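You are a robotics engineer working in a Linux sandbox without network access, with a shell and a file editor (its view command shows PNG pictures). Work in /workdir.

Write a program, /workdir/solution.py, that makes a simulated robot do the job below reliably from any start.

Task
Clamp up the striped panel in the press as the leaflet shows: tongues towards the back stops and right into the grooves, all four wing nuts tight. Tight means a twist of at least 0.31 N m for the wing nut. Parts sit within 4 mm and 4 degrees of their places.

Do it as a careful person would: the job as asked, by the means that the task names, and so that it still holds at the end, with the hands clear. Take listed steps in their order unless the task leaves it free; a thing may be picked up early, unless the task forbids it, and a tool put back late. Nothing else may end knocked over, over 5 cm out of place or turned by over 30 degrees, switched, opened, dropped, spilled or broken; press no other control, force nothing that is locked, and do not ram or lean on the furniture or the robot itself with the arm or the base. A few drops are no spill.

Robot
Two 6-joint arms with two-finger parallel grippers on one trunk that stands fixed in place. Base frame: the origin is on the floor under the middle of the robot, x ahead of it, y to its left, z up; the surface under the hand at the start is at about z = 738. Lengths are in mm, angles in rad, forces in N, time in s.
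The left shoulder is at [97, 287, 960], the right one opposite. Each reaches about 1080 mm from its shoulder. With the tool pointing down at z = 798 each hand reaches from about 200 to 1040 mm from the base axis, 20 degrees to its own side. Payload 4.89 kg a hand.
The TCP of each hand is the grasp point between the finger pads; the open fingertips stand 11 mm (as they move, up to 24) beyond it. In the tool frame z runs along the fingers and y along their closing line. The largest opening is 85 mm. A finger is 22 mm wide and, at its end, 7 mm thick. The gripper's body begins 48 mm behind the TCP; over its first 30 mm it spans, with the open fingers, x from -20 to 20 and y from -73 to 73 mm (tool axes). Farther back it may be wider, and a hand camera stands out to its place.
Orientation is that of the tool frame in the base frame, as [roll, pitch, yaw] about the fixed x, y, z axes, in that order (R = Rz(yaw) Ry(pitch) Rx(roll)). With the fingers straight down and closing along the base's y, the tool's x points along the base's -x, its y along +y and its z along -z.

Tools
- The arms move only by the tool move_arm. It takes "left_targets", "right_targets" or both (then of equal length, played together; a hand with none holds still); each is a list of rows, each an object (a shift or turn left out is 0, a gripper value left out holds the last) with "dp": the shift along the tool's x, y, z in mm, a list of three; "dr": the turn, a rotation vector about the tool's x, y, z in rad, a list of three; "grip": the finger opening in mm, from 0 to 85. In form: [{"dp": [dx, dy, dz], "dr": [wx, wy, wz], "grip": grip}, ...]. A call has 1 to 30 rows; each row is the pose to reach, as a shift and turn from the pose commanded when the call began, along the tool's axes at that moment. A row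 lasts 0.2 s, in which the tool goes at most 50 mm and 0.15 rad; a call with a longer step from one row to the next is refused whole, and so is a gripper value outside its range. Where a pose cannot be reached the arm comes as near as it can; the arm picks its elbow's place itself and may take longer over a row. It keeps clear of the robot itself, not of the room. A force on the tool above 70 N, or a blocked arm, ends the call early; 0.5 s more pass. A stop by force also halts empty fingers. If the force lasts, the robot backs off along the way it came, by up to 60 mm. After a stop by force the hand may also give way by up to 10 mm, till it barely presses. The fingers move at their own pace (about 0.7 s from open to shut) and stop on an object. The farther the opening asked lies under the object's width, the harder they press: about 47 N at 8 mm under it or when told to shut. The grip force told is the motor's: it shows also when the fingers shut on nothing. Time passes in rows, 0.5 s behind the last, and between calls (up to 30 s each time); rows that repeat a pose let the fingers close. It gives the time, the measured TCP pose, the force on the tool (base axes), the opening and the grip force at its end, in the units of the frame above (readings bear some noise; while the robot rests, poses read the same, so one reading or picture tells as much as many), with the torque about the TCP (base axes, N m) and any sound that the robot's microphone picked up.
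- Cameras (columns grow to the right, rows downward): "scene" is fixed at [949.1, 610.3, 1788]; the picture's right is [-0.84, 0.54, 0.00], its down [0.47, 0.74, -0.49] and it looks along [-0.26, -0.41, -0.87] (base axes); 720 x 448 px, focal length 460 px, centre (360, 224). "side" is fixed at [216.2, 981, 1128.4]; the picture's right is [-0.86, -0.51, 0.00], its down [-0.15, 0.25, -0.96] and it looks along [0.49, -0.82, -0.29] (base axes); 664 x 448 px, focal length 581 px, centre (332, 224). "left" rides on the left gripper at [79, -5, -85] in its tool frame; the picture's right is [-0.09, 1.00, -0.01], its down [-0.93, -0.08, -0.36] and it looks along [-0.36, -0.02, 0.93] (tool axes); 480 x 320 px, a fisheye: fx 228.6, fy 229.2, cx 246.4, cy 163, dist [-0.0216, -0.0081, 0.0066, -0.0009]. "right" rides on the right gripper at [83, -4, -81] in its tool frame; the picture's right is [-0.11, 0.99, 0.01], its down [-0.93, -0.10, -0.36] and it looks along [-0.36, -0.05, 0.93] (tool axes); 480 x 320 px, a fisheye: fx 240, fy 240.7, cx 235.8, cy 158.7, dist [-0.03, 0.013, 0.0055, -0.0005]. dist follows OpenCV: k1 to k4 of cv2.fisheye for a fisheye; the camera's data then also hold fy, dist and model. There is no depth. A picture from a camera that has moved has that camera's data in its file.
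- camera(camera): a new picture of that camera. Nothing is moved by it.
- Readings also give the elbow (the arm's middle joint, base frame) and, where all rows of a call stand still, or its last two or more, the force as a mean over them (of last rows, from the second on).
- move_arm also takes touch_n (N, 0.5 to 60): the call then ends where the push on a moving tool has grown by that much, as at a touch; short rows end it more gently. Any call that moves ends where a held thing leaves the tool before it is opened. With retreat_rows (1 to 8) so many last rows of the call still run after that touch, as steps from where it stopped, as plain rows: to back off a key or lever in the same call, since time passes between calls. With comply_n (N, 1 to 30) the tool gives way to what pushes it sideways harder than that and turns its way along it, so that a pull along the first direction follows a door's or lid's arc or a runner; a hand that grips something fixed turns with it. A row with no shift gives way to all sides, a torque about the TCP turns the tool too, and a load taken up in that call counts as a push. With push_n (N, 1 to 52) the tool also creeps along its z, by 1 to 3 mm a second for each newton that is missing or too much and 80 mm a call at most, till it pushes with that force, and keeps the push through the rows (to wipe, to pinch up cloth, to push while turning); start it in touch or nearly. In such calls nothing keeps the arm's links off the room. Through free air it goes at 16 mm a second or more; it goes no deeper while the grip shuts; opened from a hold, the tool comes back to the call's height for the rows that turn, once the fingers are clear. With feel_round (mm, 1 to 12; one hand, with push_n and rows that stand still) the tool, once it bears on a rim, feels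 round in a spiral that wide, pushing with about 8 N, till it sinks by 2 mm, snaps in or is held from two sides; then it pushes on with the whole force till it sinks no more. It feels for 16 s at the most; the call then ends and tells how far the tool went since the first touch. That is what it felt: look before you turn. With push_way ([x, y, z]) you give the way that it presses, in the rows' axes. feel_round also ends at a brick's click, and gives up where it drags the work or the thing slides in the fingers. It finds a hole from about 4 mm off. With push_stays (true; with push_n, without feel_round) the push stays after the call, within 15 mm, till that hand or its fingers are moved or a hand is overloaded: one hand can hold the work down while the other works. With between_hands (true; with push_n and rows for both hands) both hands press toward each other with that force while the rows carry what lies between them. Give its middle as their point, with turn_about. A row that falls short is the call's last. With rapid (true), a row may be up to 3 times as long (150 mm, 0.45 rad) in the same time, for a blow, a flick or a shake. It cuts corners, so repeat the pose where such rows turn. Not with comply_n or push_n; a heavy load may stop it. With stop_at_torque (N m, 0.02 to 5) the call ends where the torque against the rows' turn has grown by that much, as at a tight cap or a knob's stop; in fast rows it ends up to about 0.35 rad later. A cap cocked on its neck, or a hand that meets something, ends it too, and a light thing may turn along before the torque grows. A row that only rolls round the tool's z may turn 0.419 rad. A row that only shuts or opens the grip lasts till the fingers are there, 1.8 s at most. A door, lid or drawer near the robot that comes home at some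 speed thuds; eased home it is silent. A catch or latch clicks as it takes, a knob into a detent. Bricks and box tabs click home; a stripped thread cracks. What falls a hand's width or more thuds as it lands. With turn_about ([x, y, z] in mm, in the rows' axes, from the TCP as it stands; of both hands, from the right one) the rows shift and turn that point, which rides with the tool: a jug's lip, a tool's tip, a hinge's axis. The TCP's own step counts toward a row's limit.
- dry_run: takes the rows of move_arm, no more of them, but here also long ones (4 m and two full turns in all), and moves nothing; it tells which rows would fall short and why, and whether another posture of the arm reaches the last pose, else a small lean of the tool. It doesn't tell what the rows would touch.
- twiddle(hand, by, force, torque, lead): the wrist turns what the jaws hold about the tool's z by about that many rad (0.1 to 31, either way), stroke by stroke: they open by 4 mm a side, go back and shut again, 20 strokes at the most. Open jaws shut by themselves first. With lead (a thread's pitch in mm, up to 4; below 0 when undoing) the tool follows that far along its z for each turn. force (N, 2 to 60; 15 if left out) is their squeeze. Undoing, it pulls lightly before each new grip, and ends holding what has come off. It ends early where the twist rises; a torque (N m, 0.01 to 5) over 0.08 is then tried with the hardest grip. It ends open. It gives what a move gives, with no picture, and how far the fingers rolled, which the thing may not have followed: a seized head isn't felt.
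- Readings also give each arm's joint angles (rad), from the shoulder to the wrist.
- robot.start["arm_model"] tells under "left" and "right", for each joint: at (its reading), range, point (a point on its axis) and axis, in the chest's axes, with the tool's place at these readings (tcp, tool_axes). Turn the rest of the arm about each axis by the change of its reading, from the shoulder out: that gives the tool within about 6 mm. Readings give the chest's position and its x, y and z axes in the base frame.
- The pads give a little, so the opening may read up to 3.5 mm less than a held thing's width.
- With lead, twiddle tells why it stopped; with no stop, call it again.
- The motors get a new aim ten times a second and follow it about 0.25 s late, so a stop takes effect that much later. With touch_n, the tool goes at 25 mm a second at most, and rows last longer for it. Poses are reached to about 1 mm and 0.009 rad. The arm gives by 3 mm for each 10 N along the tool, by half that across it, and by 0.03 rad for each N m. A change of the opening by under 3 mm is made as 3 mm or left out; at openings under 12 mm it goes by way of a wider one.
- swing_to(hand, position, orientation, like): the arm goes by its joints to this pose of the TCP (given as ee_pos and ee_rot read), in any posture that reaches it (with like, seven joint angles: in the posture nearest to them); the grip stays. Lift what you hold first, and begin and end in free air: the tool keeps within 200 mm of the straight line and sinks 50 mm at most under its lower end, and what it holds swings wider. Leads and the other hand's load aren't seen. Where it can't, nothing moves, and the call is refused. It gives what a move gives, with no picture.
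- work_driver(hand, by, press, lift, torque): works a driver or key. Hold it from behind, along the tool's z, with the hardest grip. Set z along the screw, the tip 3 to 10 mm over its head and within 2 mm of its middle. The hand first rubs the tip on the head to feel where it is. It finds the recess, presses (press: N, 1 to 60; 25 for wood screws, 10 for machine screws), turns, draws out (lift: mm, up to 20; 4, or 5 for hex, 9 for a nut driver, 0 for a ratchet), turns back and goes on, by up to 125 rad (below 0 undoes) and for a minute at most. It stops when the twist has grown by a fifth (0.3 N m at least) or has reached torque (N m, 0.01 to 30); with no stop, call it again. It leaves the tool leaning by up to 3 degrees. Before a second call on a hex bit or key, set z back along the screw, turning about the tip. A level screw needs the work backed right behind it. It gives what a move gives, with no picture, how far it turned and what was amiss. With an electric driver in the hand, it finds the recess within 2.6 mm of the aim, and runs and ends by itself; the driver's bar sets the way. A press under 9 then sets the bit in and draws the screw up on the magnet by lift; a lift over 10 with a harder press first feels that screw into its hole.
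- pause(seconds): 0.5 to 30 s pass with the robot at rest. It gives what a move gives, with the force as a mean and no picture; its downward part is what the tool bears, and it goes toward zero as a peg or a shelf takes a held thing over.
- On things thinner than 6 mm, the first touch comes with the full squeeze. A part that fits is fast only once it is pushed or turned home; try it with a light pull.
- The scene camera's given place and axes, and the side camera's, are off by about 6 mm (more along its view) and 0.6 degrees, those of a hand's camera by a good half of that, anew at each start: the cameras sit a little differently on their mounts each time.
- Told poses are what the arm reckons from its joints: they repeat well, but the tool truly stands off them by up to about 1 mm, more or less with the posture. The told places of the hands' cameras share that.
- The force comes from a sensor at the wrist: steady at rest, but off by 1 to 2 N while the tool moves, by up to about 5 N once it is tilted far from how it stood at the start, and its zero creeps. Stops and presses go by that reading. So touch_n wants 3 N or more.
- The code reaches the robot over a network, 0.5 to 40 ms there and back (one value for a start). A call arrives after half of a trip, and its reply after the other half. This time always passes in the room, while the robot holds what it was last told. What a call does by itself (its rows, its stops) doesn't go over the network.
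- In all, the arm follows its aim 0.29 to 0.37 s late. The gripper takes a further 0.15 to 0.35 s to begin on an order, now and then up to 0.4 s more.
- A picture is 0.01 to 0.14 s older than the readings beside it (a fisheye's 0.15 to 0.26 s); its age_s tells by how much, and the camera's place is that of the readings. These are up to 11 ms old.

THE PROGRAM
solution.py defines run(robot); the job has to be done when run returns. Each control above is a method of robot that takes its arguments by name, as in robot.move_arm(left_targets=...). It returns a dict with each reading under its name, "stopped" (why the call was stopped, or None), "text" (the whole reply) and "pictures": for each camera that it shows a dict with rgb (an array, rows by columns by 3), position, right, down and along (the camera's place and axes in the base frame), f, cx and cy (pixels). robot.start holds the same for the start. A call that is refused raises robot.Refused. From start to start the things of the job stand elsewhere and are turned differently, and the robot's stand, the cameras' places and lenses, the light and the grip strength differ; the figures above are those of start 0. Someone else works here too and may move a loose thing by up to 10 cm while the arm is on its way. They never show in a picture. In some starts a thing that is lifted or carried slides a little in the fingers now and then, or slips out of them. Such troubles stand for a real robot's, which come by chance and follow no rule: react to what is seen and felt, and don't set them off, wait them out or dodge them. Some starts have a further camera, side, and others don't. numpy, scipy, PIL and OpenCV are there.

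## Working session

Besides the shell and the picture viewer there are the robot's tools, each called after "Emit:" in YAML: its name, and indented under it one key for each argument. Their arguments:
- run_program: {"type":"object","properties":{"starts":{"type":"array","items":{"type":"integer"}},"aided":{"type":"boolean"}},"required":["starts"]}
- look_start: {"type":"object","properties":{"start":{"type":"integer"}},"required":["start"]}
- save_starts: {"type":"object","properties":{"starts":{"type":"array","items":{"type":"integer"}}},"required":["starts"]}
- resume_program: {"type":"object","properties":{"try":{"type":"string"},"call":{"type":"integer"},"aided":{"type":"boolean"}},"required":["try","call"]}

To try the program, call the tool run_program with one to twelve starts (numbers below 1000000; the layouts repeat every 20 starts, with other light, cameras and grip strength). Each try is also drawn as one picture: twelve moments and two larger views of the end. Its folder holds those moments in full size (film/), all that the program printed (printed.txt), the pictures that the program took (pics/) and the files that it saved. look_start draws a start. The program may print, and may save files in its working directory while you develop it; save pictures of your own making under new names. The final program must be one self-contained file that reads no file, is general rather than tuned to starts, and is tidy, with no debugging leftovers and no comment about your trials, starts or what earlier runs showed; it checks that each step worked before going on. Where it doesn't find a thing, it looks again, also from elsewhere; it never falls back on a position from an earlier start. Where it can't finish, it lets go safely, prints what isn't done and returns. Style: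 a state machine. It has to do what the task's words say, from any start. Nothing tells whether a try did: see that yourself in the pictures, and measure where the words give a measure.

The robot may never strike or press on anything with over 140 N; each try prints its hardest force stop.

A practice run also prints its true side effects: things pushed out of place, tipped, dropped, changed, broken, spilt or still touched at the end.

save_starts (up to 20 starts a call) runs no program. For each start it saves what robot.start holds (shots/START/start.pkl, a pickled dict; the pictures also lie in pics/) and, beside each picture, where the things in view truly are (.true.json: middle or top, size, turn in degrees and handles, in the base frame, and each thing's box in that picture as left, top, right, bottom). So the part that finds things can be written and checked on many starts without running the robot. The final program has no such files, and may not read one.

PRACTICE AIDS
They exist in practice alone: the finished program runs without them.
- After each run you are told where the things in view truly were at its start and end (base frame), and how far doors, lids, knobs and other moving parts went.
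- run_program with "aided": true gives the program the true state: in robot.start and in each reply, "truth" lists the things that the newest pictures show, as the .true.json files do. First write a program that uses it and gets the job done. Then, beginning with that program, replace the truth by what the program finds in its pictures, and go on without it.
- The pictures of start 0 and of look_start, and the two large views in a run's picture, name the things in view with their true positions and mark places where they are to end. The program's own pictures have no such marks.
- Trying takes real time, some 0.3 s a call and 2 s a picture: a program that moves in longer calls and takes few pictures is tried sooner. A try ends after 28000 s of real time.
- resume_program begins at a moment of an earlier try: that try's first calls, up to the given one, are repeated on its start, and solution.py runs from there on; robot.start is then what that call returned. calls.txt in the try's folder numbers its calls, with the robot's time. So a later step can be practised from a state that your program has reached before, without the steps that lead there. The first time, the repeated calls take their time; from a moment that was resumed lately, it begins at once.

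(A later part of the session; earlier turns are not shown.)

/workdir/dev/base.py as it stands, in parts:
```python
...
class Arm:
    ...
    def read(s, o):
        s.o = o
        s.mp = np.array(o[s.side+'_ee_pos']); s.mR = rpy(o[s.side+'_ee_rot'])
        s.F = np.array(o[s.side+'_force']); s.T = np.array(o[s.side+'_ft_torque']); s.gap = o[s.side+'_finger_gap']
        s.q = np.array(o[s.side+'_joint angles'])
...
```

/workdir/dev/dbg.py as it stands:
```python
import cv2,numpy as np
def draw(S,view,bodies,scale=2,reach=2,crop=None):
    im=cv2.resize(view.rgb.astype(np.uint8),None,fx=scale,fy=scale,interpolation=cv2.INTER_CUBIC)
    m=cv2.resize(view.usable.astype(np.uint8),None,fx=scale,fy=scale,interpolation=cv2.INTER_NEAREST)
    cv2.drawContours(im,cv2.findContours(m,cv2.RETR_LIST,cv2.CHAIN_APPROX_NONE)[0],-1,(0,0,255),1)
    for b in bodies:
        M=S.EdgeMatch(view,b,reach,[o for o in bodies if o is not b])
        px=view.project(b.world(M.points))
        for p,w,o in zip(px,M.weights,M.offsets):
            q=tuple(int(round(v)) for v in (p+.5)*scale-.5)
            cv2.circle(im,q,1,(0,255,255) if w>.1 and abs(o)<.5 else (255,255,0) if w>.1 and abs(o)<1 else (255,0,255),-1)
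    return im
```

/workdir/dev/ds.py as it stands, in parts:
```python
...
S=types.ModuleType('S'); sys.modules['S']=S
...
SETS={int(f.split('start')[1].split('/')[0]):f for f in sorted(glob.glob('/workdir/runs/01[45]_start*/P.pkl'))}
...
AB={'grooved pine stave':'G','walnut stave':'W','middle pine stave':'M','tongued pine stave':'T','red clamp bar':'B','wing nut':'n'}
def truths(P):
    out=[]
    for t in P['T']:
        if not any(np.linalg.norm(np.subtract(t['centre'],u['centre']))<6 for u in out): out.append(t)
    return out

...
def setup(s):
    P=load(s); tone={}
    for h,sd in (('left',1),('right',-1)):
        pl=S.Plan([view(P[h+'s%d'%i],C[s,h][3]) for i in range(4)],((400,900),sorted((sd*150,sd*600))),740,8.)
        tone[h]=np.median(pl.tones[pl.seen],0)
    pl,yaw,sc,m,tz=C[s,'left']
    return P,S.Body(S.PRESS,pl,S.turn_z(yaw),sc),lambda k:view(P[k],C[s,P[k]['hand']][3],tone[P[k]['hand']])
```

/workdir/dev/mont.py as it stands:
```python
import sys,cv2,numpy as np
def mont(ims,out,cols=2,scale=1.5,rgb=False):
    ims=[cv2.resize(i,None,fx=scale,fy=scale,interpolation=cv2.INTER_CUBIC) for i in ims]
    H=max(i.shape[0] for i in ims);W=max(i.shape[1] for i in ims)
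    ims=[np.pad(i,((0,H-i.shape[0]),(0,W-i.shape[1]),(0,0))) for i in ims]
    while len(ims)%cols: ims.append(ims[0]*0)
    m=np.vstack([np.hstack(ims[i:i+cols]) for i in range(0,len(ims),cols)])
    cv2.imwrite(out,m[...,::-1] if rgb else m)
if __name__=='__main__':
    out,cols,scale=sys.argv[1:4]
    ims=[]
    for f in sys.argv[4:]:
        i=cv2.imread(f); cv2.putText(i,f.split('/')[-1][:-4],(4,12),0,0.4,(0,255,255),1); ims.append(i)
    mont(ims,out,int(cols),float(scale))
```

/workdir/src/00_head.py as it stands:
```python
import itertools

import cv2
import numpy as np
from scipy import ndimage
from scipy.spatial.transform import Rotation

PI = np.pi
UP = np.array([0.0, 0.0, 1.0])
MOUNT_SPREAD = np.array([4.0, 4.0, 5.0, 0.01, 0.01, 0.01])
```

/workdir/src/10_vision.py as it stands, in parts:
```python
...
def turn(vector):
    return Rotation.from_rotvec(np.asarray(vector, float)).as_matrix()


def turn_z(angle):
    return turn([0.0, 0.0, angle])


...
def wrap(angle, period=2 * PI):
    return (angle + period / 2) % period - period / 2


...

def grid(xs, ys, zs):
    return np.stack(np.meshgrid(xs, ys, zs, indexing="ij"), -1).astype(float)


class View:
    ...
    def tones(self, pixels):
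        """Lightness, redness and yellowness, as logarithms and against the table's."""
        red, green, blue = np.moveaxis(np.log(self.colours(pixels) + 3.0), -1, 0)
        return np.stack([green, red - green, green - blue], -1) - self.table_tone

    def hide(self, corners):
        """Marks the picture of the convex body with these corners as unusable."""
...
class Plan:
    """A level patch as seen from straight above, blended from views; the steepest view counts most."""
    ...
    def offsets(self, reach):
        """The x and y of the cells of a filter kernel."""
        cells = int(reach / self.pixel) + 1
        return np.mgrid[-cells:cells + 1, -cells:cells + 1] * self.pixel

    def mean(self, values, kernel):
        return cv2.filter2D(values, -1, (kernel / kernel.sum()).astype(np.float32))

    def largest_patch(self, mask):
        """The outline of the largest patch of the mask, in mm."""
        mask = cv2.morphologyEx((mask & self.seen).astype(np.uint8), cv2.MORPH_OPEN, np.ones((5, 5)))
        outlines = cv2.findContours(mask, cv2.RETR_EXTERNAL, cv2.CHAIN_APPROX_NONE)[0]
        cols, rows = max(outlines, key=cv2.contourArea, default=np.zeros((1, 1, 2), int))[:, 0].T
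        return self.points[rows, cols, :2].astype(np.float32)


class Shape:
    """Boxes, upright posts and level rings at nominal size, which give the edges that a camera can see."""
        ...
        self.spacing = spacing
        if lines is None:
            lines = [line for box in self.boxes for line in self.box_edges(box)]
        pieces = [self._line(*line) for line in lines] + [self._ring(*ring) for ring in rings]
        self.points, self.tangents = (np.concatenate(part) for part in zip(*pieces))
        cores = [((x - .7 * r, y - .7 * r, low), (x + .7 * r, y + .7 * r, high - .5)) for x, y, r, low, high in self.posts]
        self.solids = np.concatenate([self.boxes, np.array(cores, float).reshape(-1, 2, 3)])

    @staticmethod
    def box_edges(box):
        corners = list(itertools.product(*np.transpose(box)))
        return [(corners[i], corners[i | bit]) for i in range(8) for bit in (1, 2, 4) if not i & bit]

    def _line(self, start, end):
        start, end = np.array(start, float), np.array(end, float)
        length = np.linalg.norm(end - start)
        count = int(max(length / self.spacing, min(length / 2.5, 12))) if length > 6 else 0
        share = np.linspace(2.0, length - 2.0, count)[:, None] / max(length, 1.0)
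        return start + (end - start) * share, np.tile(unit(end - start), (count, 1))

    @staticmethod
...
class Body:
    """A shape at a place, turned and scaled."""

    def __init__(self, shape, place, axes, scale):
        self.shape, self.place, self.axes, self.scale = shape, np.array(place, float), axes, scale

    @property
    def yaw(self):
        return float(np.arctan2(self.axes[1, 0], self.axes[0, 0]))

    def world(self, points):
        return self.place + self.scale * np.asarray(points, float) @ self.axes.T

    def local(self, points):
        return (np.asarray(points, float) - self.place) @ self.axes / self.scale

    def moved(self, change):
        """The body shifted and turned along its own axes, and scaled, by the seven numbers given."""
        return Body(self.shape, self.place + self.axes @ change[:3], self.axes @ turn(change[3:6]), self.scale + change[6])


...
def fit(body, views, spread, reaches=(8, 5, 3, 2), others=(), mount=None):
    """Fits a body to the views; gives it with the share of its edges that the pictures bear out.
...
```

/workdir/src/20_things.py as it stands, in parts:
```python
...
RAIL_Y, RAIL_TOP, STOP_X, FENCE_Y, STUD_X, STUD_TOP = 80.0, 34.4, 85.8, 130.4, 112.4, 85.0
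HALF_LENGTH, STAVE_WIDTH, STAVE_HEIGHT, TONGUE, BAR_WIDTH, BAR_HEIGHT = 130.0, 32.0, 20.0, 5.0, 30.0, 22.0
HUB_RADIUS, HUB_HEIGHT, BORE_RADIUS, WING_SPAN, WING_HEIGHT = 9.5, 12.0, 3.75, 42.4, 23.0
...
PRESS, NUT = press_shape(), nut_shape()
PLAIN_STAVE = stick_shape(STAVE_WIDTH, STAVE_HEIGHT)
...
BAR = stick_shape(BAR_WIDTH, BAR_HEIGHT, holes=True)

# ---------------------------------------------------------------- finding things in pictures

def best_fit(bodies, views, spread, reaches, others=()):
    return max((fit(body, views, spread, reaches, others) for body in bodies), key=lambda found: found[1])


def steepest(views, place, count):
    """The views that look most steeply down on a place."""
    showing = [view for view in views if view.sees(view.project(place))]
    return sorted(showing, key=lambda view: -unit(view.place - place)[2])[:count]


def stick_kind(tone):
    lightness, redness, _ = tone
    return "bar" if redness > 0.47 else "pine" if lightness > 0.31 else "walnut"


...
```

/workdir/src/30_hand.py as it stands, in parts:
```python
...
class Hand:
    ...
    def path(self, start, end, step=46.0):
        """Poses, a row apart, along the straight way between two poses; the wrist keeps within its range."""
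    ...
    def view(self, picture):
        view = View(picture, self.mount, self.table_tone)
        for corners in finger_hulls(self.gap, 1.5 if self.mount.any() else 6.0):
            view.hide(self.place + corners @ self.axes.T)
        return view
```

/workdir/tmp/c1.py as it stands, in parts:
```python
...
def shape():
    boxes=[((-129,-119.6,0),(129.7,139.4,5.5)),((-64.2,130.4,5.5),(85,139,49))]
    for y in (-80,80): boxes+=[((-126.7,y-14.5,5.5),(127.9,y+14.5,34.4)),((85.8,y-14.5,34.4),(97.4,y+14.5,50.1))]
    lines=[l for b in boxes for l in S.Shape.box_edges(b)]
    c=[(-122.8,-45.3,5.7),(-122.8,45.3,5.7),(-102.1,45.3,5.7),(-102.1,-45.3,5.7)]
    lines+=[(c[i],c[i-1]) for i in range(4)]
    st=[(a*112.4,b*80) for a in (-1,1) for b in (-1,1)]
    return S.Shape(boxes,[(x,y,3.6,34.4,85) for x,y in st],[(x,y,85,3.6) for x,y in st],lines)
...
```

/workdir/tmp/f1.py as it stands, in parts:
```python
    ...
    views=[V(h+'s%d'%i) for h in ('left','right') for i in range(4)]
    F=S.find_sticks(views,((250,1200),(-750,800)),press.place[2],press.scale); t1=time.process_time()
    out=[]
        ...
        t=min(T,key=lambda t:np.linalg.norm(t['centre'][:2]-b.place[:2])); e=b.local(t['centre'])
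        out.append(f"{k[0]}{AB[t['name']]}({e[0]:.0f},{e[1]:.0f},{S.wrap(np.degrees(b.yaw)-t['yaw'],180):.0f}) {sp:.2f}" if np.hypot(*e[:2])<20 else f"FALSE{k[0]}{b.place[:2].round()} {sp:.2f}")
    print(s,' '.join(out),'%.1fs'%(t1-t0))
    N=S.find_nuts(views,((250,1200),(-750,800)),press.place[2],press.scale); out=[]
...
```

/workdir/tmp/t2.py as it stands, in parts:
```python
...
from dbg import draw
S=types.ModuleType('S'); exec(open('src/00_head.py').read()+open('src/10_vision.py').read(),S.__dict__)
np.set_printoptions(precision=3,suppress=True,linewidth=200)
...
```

View /workdir/tmp/a.png

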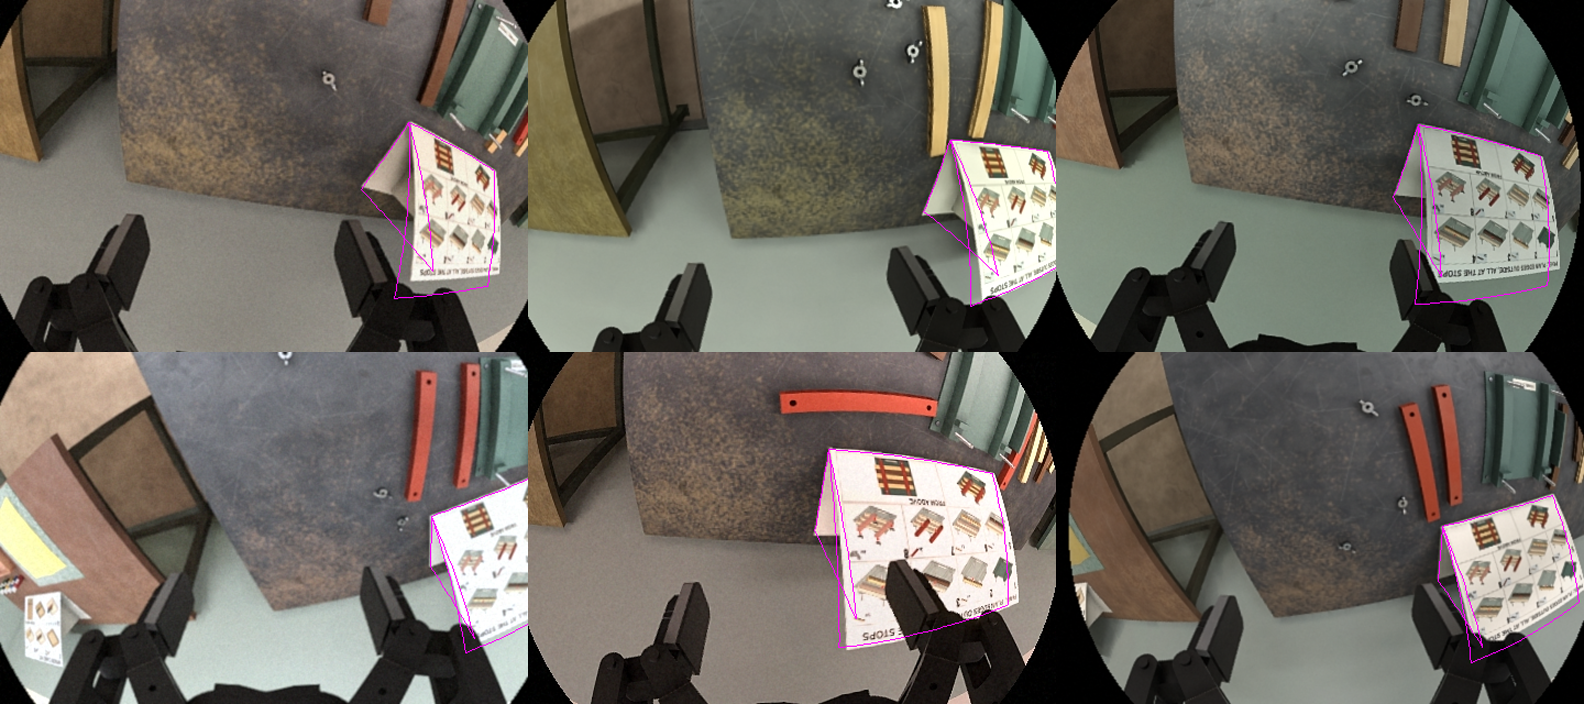

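```bash
cd /workdir && python3 - <<'E'
s=open('src/20_things.py').read()
i=s.index('def stick_kind(tone):')
s=s[:i]+'''def find_press(view, floor):
    """The press in one picture from above, roughly, or None."""
    plan = Plan([view], WORK_AREA, floor + RAIL_TOP / 2, 2.5)
    redness = ndimage.gaussian_filter(plan.tones[..., 1], 1.2)
    below = plan.seen & (np.linalg.norm(plan.points[..., :2] - view.place[:2], axis=2) < 400)
    centre, sides, angle = cv2.minAreaRect(plan.largest_patch(below & (redness < np.median(redness[below]) - 0.13)))
    if min(sides) < 200 or max(sides) > 350:
        return None
    guesses = [Body(PRESS, [centre[0] - 4, centre[1] - shift, floor], turn_z(wrap(np.radians(angle), PI / 2)), scale)
               for scale in (0.94, 1.0, 1.06) for shift in (3, 10, 17, 24)]
    return best_fit(guesses, [view], [20, 20, 0, 0, 0, 0.1, 0.08], (8, 5, 3, 2))[0]


def find_leaflet(views, press):
    """The leaning face of the leaflet that stands behind the press, or None."""
    plan = Plan(views, WORK_AREA, press.place[2], 3.0)
    lightness, redness, yellowness = np.moveaxis(plan.tones, -1, 0)
    behind = (abs(press.local(plan.points)[..., :2] - [260, 0]) < [120, 480]).all(-1)
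    outline = plan.largest_patch((lightness > 0.35) & (redness + yellowness < 0.15) & behind)
    hull = cv2.approxPolyDP(cv2.convexHull(outline), 6, True)[:, 0]
    edges = np.roll(hull, -1, axis=0) - hull
    front = np.argmin(edges @ press.axes[:2, 1])
    axes = turn_z(np.arctan2(edges[front, 0], -edges[front, 1]))
    depth, across = ((outline - hull[front]) @ axes[:2, :2]).T
    foot = across[depth < 12]
    if np.ptp(foot) < 150:
        return None
    middle = np.r_[hull[front], press.place[2]] + axes[:, 1] * (foot.min() + foot.max()) / 2
    return Body(LEAFLET, middle, axes @ turn([0.0, LEAFLET_LEAN, 0.0]), (np.ptp(foot) + 8) / 400)


def find_sticks(views, area, floor, scale):
    """The staves and bars that lie level at the height floor, as (kind, body), the clearest of each kind first."""
    plan = Plan(views, area, floor + STAVE_HEIGHT * scale, 3.5)
    lightness, redness, yellowness = np.moveaxis(plan.tones, -1, 0)
    lit = ramp(lightness, -0.8, -0.5)
    likeness = {"bar": ramp(redness, 0.4, 0.55) * lit,
                "walnut": ramp(redness, 0.03, 0.2) * ramp(redness, 0.55, 0.42) * ramp(lightness, 0.4, 0.22) * lit,
                "pine": ramp(lightness, 0.2, 0.45) * ramp(redness + yellowness, 0.0, 0.1)}
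    layers = np.stack(list(likeness.values()), -1).astype(np.float32)
    x, y = plan.offsets(HALF_LENGTH * scale + 15)
    yaws, scores = np.radians(np.arange(-90, 90, 3)), []
    for yaw in yaws:
        outside = np.maximum(abs(x * np.cos(yaw) + y * np.sin(yaw)) - HALF_LENGTH * scale,
                             abs(y * np.cos(yaw) - x * np.sin(yaw)) - STAVE_WIDTH / 2 * scale)
        scores.append(plan.contrast(layers, outside < 0, (outside > 0) & (outside < 13)))
    found = []
    for kind, score in zip(likeness, np.moveaxis(np.array(scores), -1, 0)):
        while score.max() > 0.3:
            best = score.max()
            index, row, col = np.unravel_index(score.argmax(), score.shape)
            body = Body(BAR if kind == "bar" else PLAIN_STAVE, [*plan.points[row, col, :2], floor], turn_z(yaws[index]), scale)
            score[:, (abs(body.local(plan.points))[..., :2] < [1.7 * HALF_LENGTH, 26]).all(-1)] = 0
            body, support = fit(body, steepest(views, body.place, 3), [5, 3, 0, 0, 0, 0.03, 0], (3, 2))
            found.append((kind, body, support, best))
    return found


def find_nuts(views, area, floor, scale):
    """The wing nuts that stand upright at the height floor: light rings round dark bores, the clearest first."""
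    plan = Plan(views, area, floor + HUB_HEIGHT * scale, 1.25)
    blue = plan.tones[..., 0] - plan.tones[..., 2]
    x, y = plan.offsets(15 * scale) / scale
    radius = np.hypot(x, y)
    ring = (radius > 5.2) & (radius < 8.2)
    contrasts = [plan.contrast(blue, ring & (side > 0.7 * radius), radius < 2.5) for side in (x, y, -x, -y)]
    contrasts.append(2 * plan.contrast(blue, ring, (radius > 11) & (radius < 14)))
    score = np.min(contrasts, axis=0) * ndimage.minimum_filter(plan.seen, 15)
    found = []
    while score.max() > 0.1 and len(found) < 12:
        best = score.max()
        place = plan.points[np.unravel_index(score.argmax(), score.shape)]
        score[np.linalg.norm(plan.points - place, axis=2) < 20] = 0
        found.append((place, best))
    return found
'''
s=s.replace('''

# ---------------------------------------------------------------- finding''','''LEAFLET, LEAFLET_LEAN = Shape([((0.0, -200.0, 0.0), (70.0, 200.0, 282.0))]), 0.43


# ---------------------------------------------------------------- finding''',1)
open('src/20_things.py','w').write(s)
s=open('src/10_vision.py').read()
s=s.replace('''    def mean(self, values, kernel):
        return cv2.filter2D(values, -1, (kernel / kernel.sum()).astype(np.float32))
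''','''    @staticmethod
    def contrast(values, inside, around):
        """At each cell, the mean of the values under one kernel less that under another."""
        return cv2.filter2D(values, -1, (inside / inside.sum() - around / around.sum()).astype(np.float32))
''')
s=s.replace('''def grid(xs''','''def ramp(values, none, full):
    return np.clip((values - none) / (full - none), 0.0, 1.0)


def grid(xs''')
s=s.replace('''    def world(self, points):''','''    @property
    def corners(self):
        return self.world([corner for box in self.shape.solids for corner in itertools.product(*box.T)])

    def world(self, points):''')
open('src/10_vision.py','w').write(s)
s=open('src/00_head.py').read()
s+='WORK_AREA = ((250.0, 1200.0), (-760.0, 800.0))\n'
open('src/00_head.py','w').write(s)
s=open('tmp/f1.py').read()
s=s.replace("    F=S.find","    Lf=S.find_leaflet(views,press); [v.hide(Lf.corners) for v in views]\n    F=S.find").replace('{sp:.2f}','{sp:.1f}/{nx:.2f}').replace("print(s,' '.join(out),","print(s,round(Lf.scale*400)-[t for t in T if 'leaf' in t['name']][0]['size'][0],' '.join(out),").replace('out[:7]','out[3:6]').replace("{b.place[:2].round()} ","")
open('tmp/f1.py','w').write(s)
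E
python3 tmp/f1.py
```

```text
41 7.0 bB(0,-1,-0) 0.9/0.86 bB(1,-1,-0) 1.0/0.86 wW(2,3,1) 1.0/0.80 wW(4,-3,-0) 0.8/0.70 FALSEw0.5/0.46 FALSEw0.5/0.34 FALSEw0.4/0.33 pG(1,-1,1) 0.9/0.92 pM(1,2,0) 0.9/0.91 pT(1,1,1) 0.8/0.88 1.8s
     n2:0.93 F[ 811. -698.]0.22 F[ 649. -725.]0.21 1.5s
42 5.0 bB(0,0,-0) 1.0/0.86 bB(0,-0,0) 1.0/0.80 wW(1,3,-0) 1.0/0.72 wW(0,-2,0) 1.0/0.66 FALSEw0.2/0.39 FALSEw0.2/0.37 FALSEw0.4/0.34 FALSEw0.3/0.31 pG(0,1,0) 1.0/0.92 pM(-0,3,0) 0.7/0.87 pT(0,-3,0) 1.0/0.83 FALSEp0.7/0.51 FALSEp0.6/0.33 FALSEp0.2/0.33 2.0s
     n1:1.37 F[ 828. -646.]0.20 1.5s
43 -141.0 bB(1,1,-1) 0.9/0.89 bB(1,0,-0) 0.9/0.86 wW(1,2,0) 1.0/0.84 wW(1,2,-1) 0.8/0.68 FALSEw0.3/0.36 FALSEw0.3/0.36 FALSEw0.3/0.30 pG(2,-1,-0) 1.0/0.90 pT(1,2,-0) 0.9/0.88 pM(1,-3,-0) 0.8/0.85 1.7s
     n2:0.87 F[ 901. -182.]0.35 F[ 885. -196.]0.22 1.5s
44 8.0 bB(1,-0,0) 1.0/0.88 bB(1,-1,0) 1.0/0.86 wW(2,-3,-0) 1.0/0.78 wW(2,2,0) 1.0/0.68 FALSEw0.3/0.63 FALSEw0.4/0.45 FALSEw0.3/0.39 FALSEw0.3/0.33 pG(2,-1,0) 1.0/0.95 pM(1,2,-0) 1.0/0.89 pT(2,-3,1) 0.8/0.88 FALSEp0.2/0.44 FALSEp0.4/0.43 FALSEp0.3/0.42 FALSEp0.3/0.40 FALSEp0.2/0.38 FALSEp0.5/0.37 FALSEp0.2/0.31 2.0s
     n3:0.32 F[349. 632.]0.22 F[345. 655.]0.17 1.4s
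45 10.0 bB(-0,0,0) 1.0/0.85 bB(0,-1,-0) 1.0/0.83 wW(0,-2,1) 0.9/0.68 FALSEw0.6/0.58 wW(1,2,-0) 0.9/0.56 FALSEw0.4/0.34 pG(0,1,0) 1.0/0.94 pT(0,2,0) 0.7/0.87 pM(-0,2,0) 0.8/0.84 1.7s
     n2:1.21 F[ 440. -706.]0.31 F[ 554. -731.]0.29 1.4s
46 6.0 bB(1,-0,0) 1.0/0.92 bB(1,-1,0) 1.0/0.86 wW(-0,-3,-0) 1.0/0.74 wW(0,2,0) 1.0/0.72 FALSEw0.3/0.38 FALSEw0.4/0.36 FALSEw0.3/0.34 FALSEw0.3/0.32 FALSEw0.4/0.30 pM(-1,-3,-0) 0.9/0.90 pT(0,-2,-0) 1.0/0.89 pG(1,-1,-0) 1.0/0.88 FALSEp0.2/0.52 FALSEp0.5/0.49 FALSEp0.1/0.46 FALSEp0.4/0.37 FALSEp0.1/0.32 1.9s
     n2:0.25 F[524. 674.]0.14 F[369. 626.]0.14 1.4s
48 6.0 bB(-1,-1,-1) 0.9/0.92 bB(-2,-1,0) 0.8/0.87 wW(-2,2,-0) 0.8/0.66 wW(-1,-4,1) 0.9/0.57 FALSEw0.3/0.54 FALSEw0.3/0.38 FALSEw0.4/0.31 pG(-2,0,1) 0.9/0.92 pM(-3,1,0) 0.7/0.90 pT(-1,3,-0) 1.0/0.84 FALSEp0.3/0.41 FALSEp0.5/0.37 FALSEp0.1/0.33 FALSEp0.1/0.32 FALSEp0.2/0.31 1.8s
     n1:0.78 F[ 686. -679.]0.16 F[ 731. -680.]0.14 1.5s
49 5.0 bB(1,-0,0) 0.9/0.90 bB(1,-1,-0) 0.9/0.84 FALSEw0.5/0.58 wW(-0,-2,0) 1.0/0.58 wW(0,3,-0) 1.0/0.57 FALSEw0.4/0.49 FALSEw0.5/0.40 pG(-1,0,0) 0.8/0.92 pM(1,2,0) 1.0/0.86 pT(0,1,1) 0.8/0.82 FALSEp0.6/0.34 FALSEp0.9/0.33 FALSEp0.2/0.32 1.8s
     n1:0.89 F[ 470. -725.]0.16 F[496. 689.]0.15 1.5s
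50 9.0 bB(0,1,0) 0.9/0.88 bB(-1,0,-0) 1.0/0.88 wW(1,2,0) 1.0/0.74 wW(1,3,0) 0.9/0.67 pG(1,0,0) 0.9/0.90 pM(1,2,0) 0.8/0.90 pT(0,2,-0) 0.9/0.90 FALSEp0.5/0.45 FALSEp0.4/0.44 FALSEp0.2/0.43 FALSEp0.4/0.33 FALSEp0.3/0.31 FALSEp0.2/0.30 1.8s
     n2:1.52 F[ 448. -716.]0.20 F[ 625. -715.]0.13 1.4s
51 -137.0 bB(-0,-1,-0) 1.0/0.91 FALSEb0.7/0.77 wW(1,-3,0) 0.9/0.69 wW(2,-3,-0) 1.0/0.67 FALSEw0.5/0.61 FALSEw0.5/0.49 FALSEw0.5/0.35 FALSEw0.3/0.34 pG(2,-0,0) 0.9/0.93 pT(1,1,0) 0.6/0.89 pM(2,-3,-0) 0.8/0.84 FALSEp0.5/0.48 FALSEp0.5/0.38 FALSEp0.8/0.35 FALSEp0.5/0.32 1.9s
     n2:1.26 F[ 848. -715.]0.24 F[ 871. -750.]0.24 1.5s
52 6.0 bB(-0,-0,0) 1.0/0.86 bB(0,-0,-1) 1.0/0.86 wW(-0,3,-0) 1.0/0.72 wW(1,-3,0) 1.0/0.64 FALSEw0.4/0.34 FALSEw0.3/0.32 FALSEw0.3/0.31 pG(-1,-1,-0) 1.0/0.88 pM(1,2,-0) 0.8/0.87 pT(1,-3,-0) 1.0/0.86 1.8s
     n2:0.46 F[ 831. -641.]0.15 F[686. 799.]0.10 1.5s
53 4.0 bB(-1,0,-1) 0.9/0.92 bB(1,1,0) 0.9/0.87 wW(0,2,0) 1.0/0.81 wW(-0,-3,-0) 1.0/0.70 pG(1,1,0) 1.0/0.95 pT(0,-2,0) 0.8/0.92 pM(-0,2,-0) 0.8/0.90 1.6s
     n1:0.44 F[599. 706.]0.11 F[674. 690.]0.10 1.3s
54 8.0 bB(0,1,-0) 1.0/0.88 bB(1,2,-0) 1.0/0.86 wW(2,3,0) 1.0/0.75 FALSEw0.4/0.70 wW(1,-1,1) 1.0/0.65 FALSEw0.4/0.45 FALSEw0.8/0.34 pT(1,-3,0) 0.8/0.94 pG(1,3,-0) 1.0/0.91 pM(1,-1,0) 0.9/0.80 FALSEp0.5/0.39 FALSEp0.1/0.33 FALSEp0.2/0.32 FALSEp0.5/0.31 1.8s
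     n1:0.92 F[919. 648.]0.23 F[944. 664.]0.22 1.5s
56 5.0 bB(-0,0,-0) 1.0/0.90 bB(1,1,-0) 1.0/0.89 wW(-2,3,-0) 0.9/0.67 wW(0,3,1) 1.0/0.64 FALSEw0.2/0.42 FALSEw0.3/0.41 FALSEw0.6/0.40 FALSEw0.2/0.38 FALSEw0.4/0.35 pG(-0,-1,1) 1.0/0.92 pT(-0,-1,-0) 0.8/0.83 pM(-1,-3,0) 0.9/0.82 1.8s
     n1:0.92 F[336. 214.]0.22 F[309. 176.]0.20 1.5s
57 5.0 bB(-1,-0,-0) 0.9/0.85 bB(1,-0,-0) 1.0/0.83 wW(1,2,0) 0.9/0.78 wW(0,2,-0) 0.9/0.68 FALSEw0.4/0.40 FALSEw0.6/0.30 pM(0,-2,0) 1.0/0.91 pG(1,1,0) 1.0/0.85 pT(1,-3,-0) 1.0/0.79 FALSEp0.3/0.31 1.8s
     n1:0.62 F[ 959. -660.]0.19 F[ 921. -631.]0.16 1.5s
58 7.0 bB(-0,-0,-1) 1.0/0.85 bB(1,1,0) 1.0/0.85 wW(0,-2,0) 1.0/0.68 wW(1,-2,0) 0.9/0.68 FALSEw0.3/0.43 FALSEw0.4/0.39 FALSEw0.4/0.39 FALSEw0.5/0.38 FALSEw0.3/0.34 FALSEw0.5/0.33 FALSEw0.6/0.31 pG(0,1,-0) 1.0/0.90 pM(0,-1,-1) 0.9/0.90 pT(0,3,0) 0.8/0.82 FALSEp0.6/0.51 FALSEp0.3/0.43 FALSEp0.2/0.39 FALSEp0.3/0.36 FALSEp0.3/0.34 FALSEp0.4/0.34 2.1s
     n0:0.68 F[ 648. -665.]0.31 1.5s
```

```bash
cd /workdir && cat > tmp/m1.py <<'E'
import sys; sys.path.insert(0,'/workdir/dev')
from ds import *
ims=[]
for s in map(int,sys.argv[1:]):
    P,press,V=setup(s)
    plan=S.Plan([V(h+'s%d'%i) for h in ('left','right') for i in range(4)],S.WORK_AREA,press.place[2]+10,3.)
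    F=plan.tones
    rgb=np.exp(np.stack([F[...,0]+F[...,1],F[...,0],F[...,0]-F[...,2]],-1))*90
    ims+= [np.clip(rgb,0,255).astype(np.uint8)*plan.seen[...,None]]
mont(ims,'/workdir/tmp/a.png',3,1.0,True)
E
python3 tmp/m1.py 51 43 49 54 46 58 50 48 56
```

```text
(no output)
```

View /workdir/tmp/a.png

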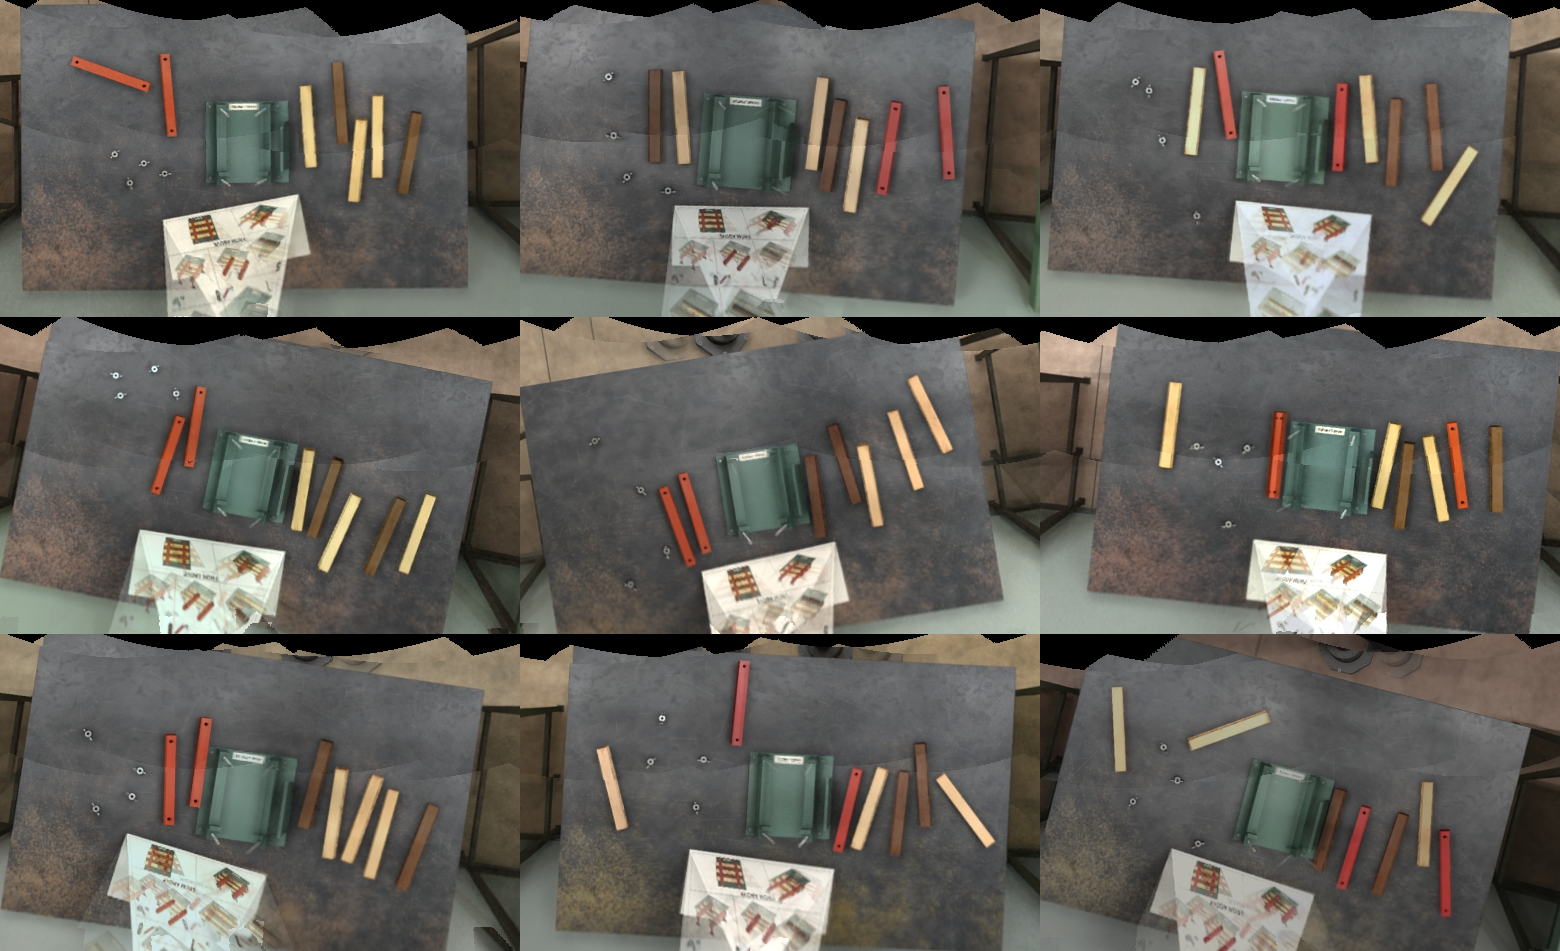

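```bash
cd /workdir && cat > tmp/c2.py <<'E'
import sys; sys.path.insert(0,'/workdir/dev')
from ds import *
rows={k:[] for k in 'PWBt'}
for s in sorted(SETS):
    P,press,V=setup(s)
    plan=S.Plan([V(h+'s%d'%i) for h in ('left','right') for i in range(4)],S.WORK_AREA,press.place[2]+20,3.)
    l,r,y=np.moveaxis(cv2.GaussianBlur(plan.tones,(0,0),1),-1,0)
    F=np.stack([l,r,y,r+y,np.exp(l)*(np.exp(r)-1),np.exp(l)*(np.exp(r)-np.exp(-y)),l+r],-1)
    for t in truths(P):
        k=AB.get(t['name'])
        if k and k!='n':
            m=(abs(S.Body(None,t['centre'],S.turn_z(np.radians(t['yaw'])),press.scale).local(plan.points))[...,:2]<[100,7]).all(-1)
            rows['P' if k in 'GMT' else k].append(np.percentile(F[m],[5,50,95],axis=0))
    q=press.local(plan.points)*press.scale
    m=(q[...,0]>150)&(q[...,0]<350)&(q[...,1]<-380)&(q[...,1]>-600)
    rows['t'].append(np.percentile(F[m],[5,50,95],axis=0))
print('l r y r+y R-G R-B logR')
for k,r in rows.items():
    r=np.array(r); print(k); print(' p5 min',r[:,0].min(0)); print(' med min',r[:,1].min(0)); print(' med max',r[:,1].max(0)); print(' p95 max',r[:,2].max(0))
E
python3 tmp/c2.py
```

```text
l r y r+y R-G R-B logR
P
 p5 min [ 0.37 -0.03  0.09  0.11 -0.08  0.23  0.57]
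 med min [ 0.48 -0.02  0.13  0.15 -0.04  0.3   0.61]
 med max [0.92 0.25 0.43 0.61 0.57 1.28 1.04]
 p95 max [0.94 0.26 0.5  0.67 0.6  1.35 1.07]
W
 p5 min [-0.6   0.2   0.13  0.36  0.19  0.36 -0.19]
 med min [-0.42  0.23  0.16  0.43  0.21  0.4  -0.02]
 med max [0.15 0.41 0.5  0.8  0.47 0.79 0.42]
 p95 max [0.21 0.46 0.62 0.97 0.51 0.88 0.48]
B
 p5 min [-0.52  0.57 -0.05  0.58  0.77  0.87  0.46]
 med min [-0.48  0.65 -0.04  0.65  0.83  0.9   0.52]
 med max [0.1  1.07 0.81 1.67 1.53 1.98 0.94]
 p95 max [0.24 1.12 0.87 1.76 1.6  2.04 0.95]
t
 p5 min [-0.27  0.01  0.01  0.02  0.01  0.02 -0.24]
 med min [-0.13  0.04  0.04  0.1   0.04  0.11 -0.03]
 med max [0.07 0.12 0.15 0.22 0.12 0.2  0.16]
 p95 max [0.21 0.2  0.28 0.38 0.23 0.4  0.37]
```

```bash
cd /workdir && cat > tmp/c3.py <<'E'
import sys; sys.path.insert(0,'/workdir/dev')
from ds import *
P,press,V=setup(51)
views=[V(h+'s%d'%i) for h in ('left','right') for i in range(4)]
print([t for t in P['T'] if 'bar' in t['name']])
f=S.fit
def g(b,v,*a):
    r=f(b,v,*a)
    if abs(b.place[1]+255)<20 and abs(b.place[0]-540)<40:
        print(b.place,r[0].place,[x.place for x in v]); mont([draw(S,x,[r[0]],2) for x in v[:2]],'tmp/a.png',2,.9,True)
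    return r
S.fit=g
S.find_sticks(views,S.WORK_AREA,press.place[2],press.scale)
E
python3 tmp/c3.py
```

```text
[{'name': 'red clamp bar', 'centre': [532.0, -257.0, 746.0], 'size': [244.0, 28.0, 21.0], 'yaw': -175.0, 'tilt': 0, 'foot_top_z': [736.0, 757.0]}, {'name': 'red clamp bar', 'centre': [471.0, -429.0, 746.0], 'size': [244.0, 28.0, 21.0], 'yaw': 71.0, 'tilt': 0, 'foot_top_z': [736.0, 757.0]}]
[ 554.5  -256.    735.85] [ 551.26 -255.25  735.85] [array([ 440.4 , -249.96, 1167.4 ]), array([ 460.7 , -480.26, 1166.9 ]), array([ 438.65,  247.17, 1174.42])]
```

```bash
cd /workdir && cat > tmp/c3.py <<'E'
import sys; sys.path.insert(0,'/workdir/dev')
from ds import *
P,press,V=setup(51)
views=[V(h+'s%d'%i) for h in ('left','right') for i in range(4)]
plan=S.Plan(views,S.WORK_AREA,press.place[2]+19,3.5)
for x in (400,410,420,430,440,450,470,620,640,650,660,670,680):
    y=-257+(x-532)*np.tan(np.radians(5)); i,j=int((x-250)/3.5),int((y+760)/3.5); print(x,plan.tones[i,j],plan.tones[i,j-8:j+9,1])
E
python3 tmp/c3.py
```

```text
400 [ 0.15 -0.02  0.01] [-0.   -0.02 -0.02 -0.01 -0.   -0.02 -0.03  0.01 -0.02 -0.02 -0.02 -0.02 -0.01 -0.02 -0.05 -0.04  0.  ]
410 [-0.02  0.04  0.04] [ 0.01 -0.01 -0.02 -0.01 -0.02 -0.    0.04  0.03  0.04  0.06  0.08  0.15  0.1   0.04  0.   -0.03 -0.01]
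420 [0.09 0.68 0.33] [-0.02  0.    0.09  0.23  0.34  0.54  0.66  0.68  0.68  0.67  0.65  0.66  0.57  0.39  0.03 -0.01  0.02]
430 [-2.76  2.03  0.51] [ 0.01  0.07  0.2   0.31  0.47  0.6   0.61  0.88  2.03  0.87  0.67  0.68  0.48  0.08 -0.03 -0.   -0.03]
440 [0.1  0.67 0.38] [0.01 0.03 0.15 0.26 0.48 0.57 0.64 0.65 0.67 0.68 0.67 0.65 0.53 0.24 0.   0.01 0.01]
450 [0.1  0.67 0.35] [ 0.    0.04  0.13  0.24  0.45  0.55  0.64  0.65  0.67  0.7   0.7   0.73  0.64  0.43 -0.01 -0.04 -0.01]
470 [0.13 0.66 0.36] [ 0.    0.07  0.18  0.32  0.53  0.63  0.64  0.67  0.66  0.65  0.65  0.66  0.55  0.16 -0.02  0.03 -0.01]
620 [-0.06  0.81  0.46] [0.03 0.01 0.11 0.23 0.36 0.57 0.73 0.8  0.81 0.78 0.78 0.81 0.78 0.59 0.12 0.01 0.  ]
640 [-1.27  1.29  0.81] [ 0.02  0.04  0.14  0.37  0.5   0.63  0.71  0.77  1.29  1.62  0.75  0.73  0.64  0.41  0.08  0.01 -0.02]
650 [0.04 0.69 0.35] [-0.03 -0.01  0.01  0.07  0.39  0.57  0.68  0.69  0.69  0.67  0.67  0.68  0.58  0.36  0.03 -0.05 -0.04]
660 [-0.17 -0.04  0.01] [-0.03 -0.02  0.01 -0.01  0.02 -0.01 -0.02 -0.02 -0.04 -0.01 -0.03 -0.01 -0.03 -0.06 -0.02 -0.01 -0.  ]
670 [-0.07  0.   -0.03] [ 0.01 -0.01 -0.02 -0.01 -0.01 -0.02 -0.03 -0.01  0.   -0.01 -0.   -0.01  0.01 -0.02 -0.01 -0.02 -0.03]
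680 [-0.01 -0.02  0.01] [-0.01 -0.01 -0.01 -0.01 -0.01 -0.   -0.    0.01 -0.02 -0.01 -0.   -0.01 -0.01  0.01 -0.02 -0.   -0.01]
```

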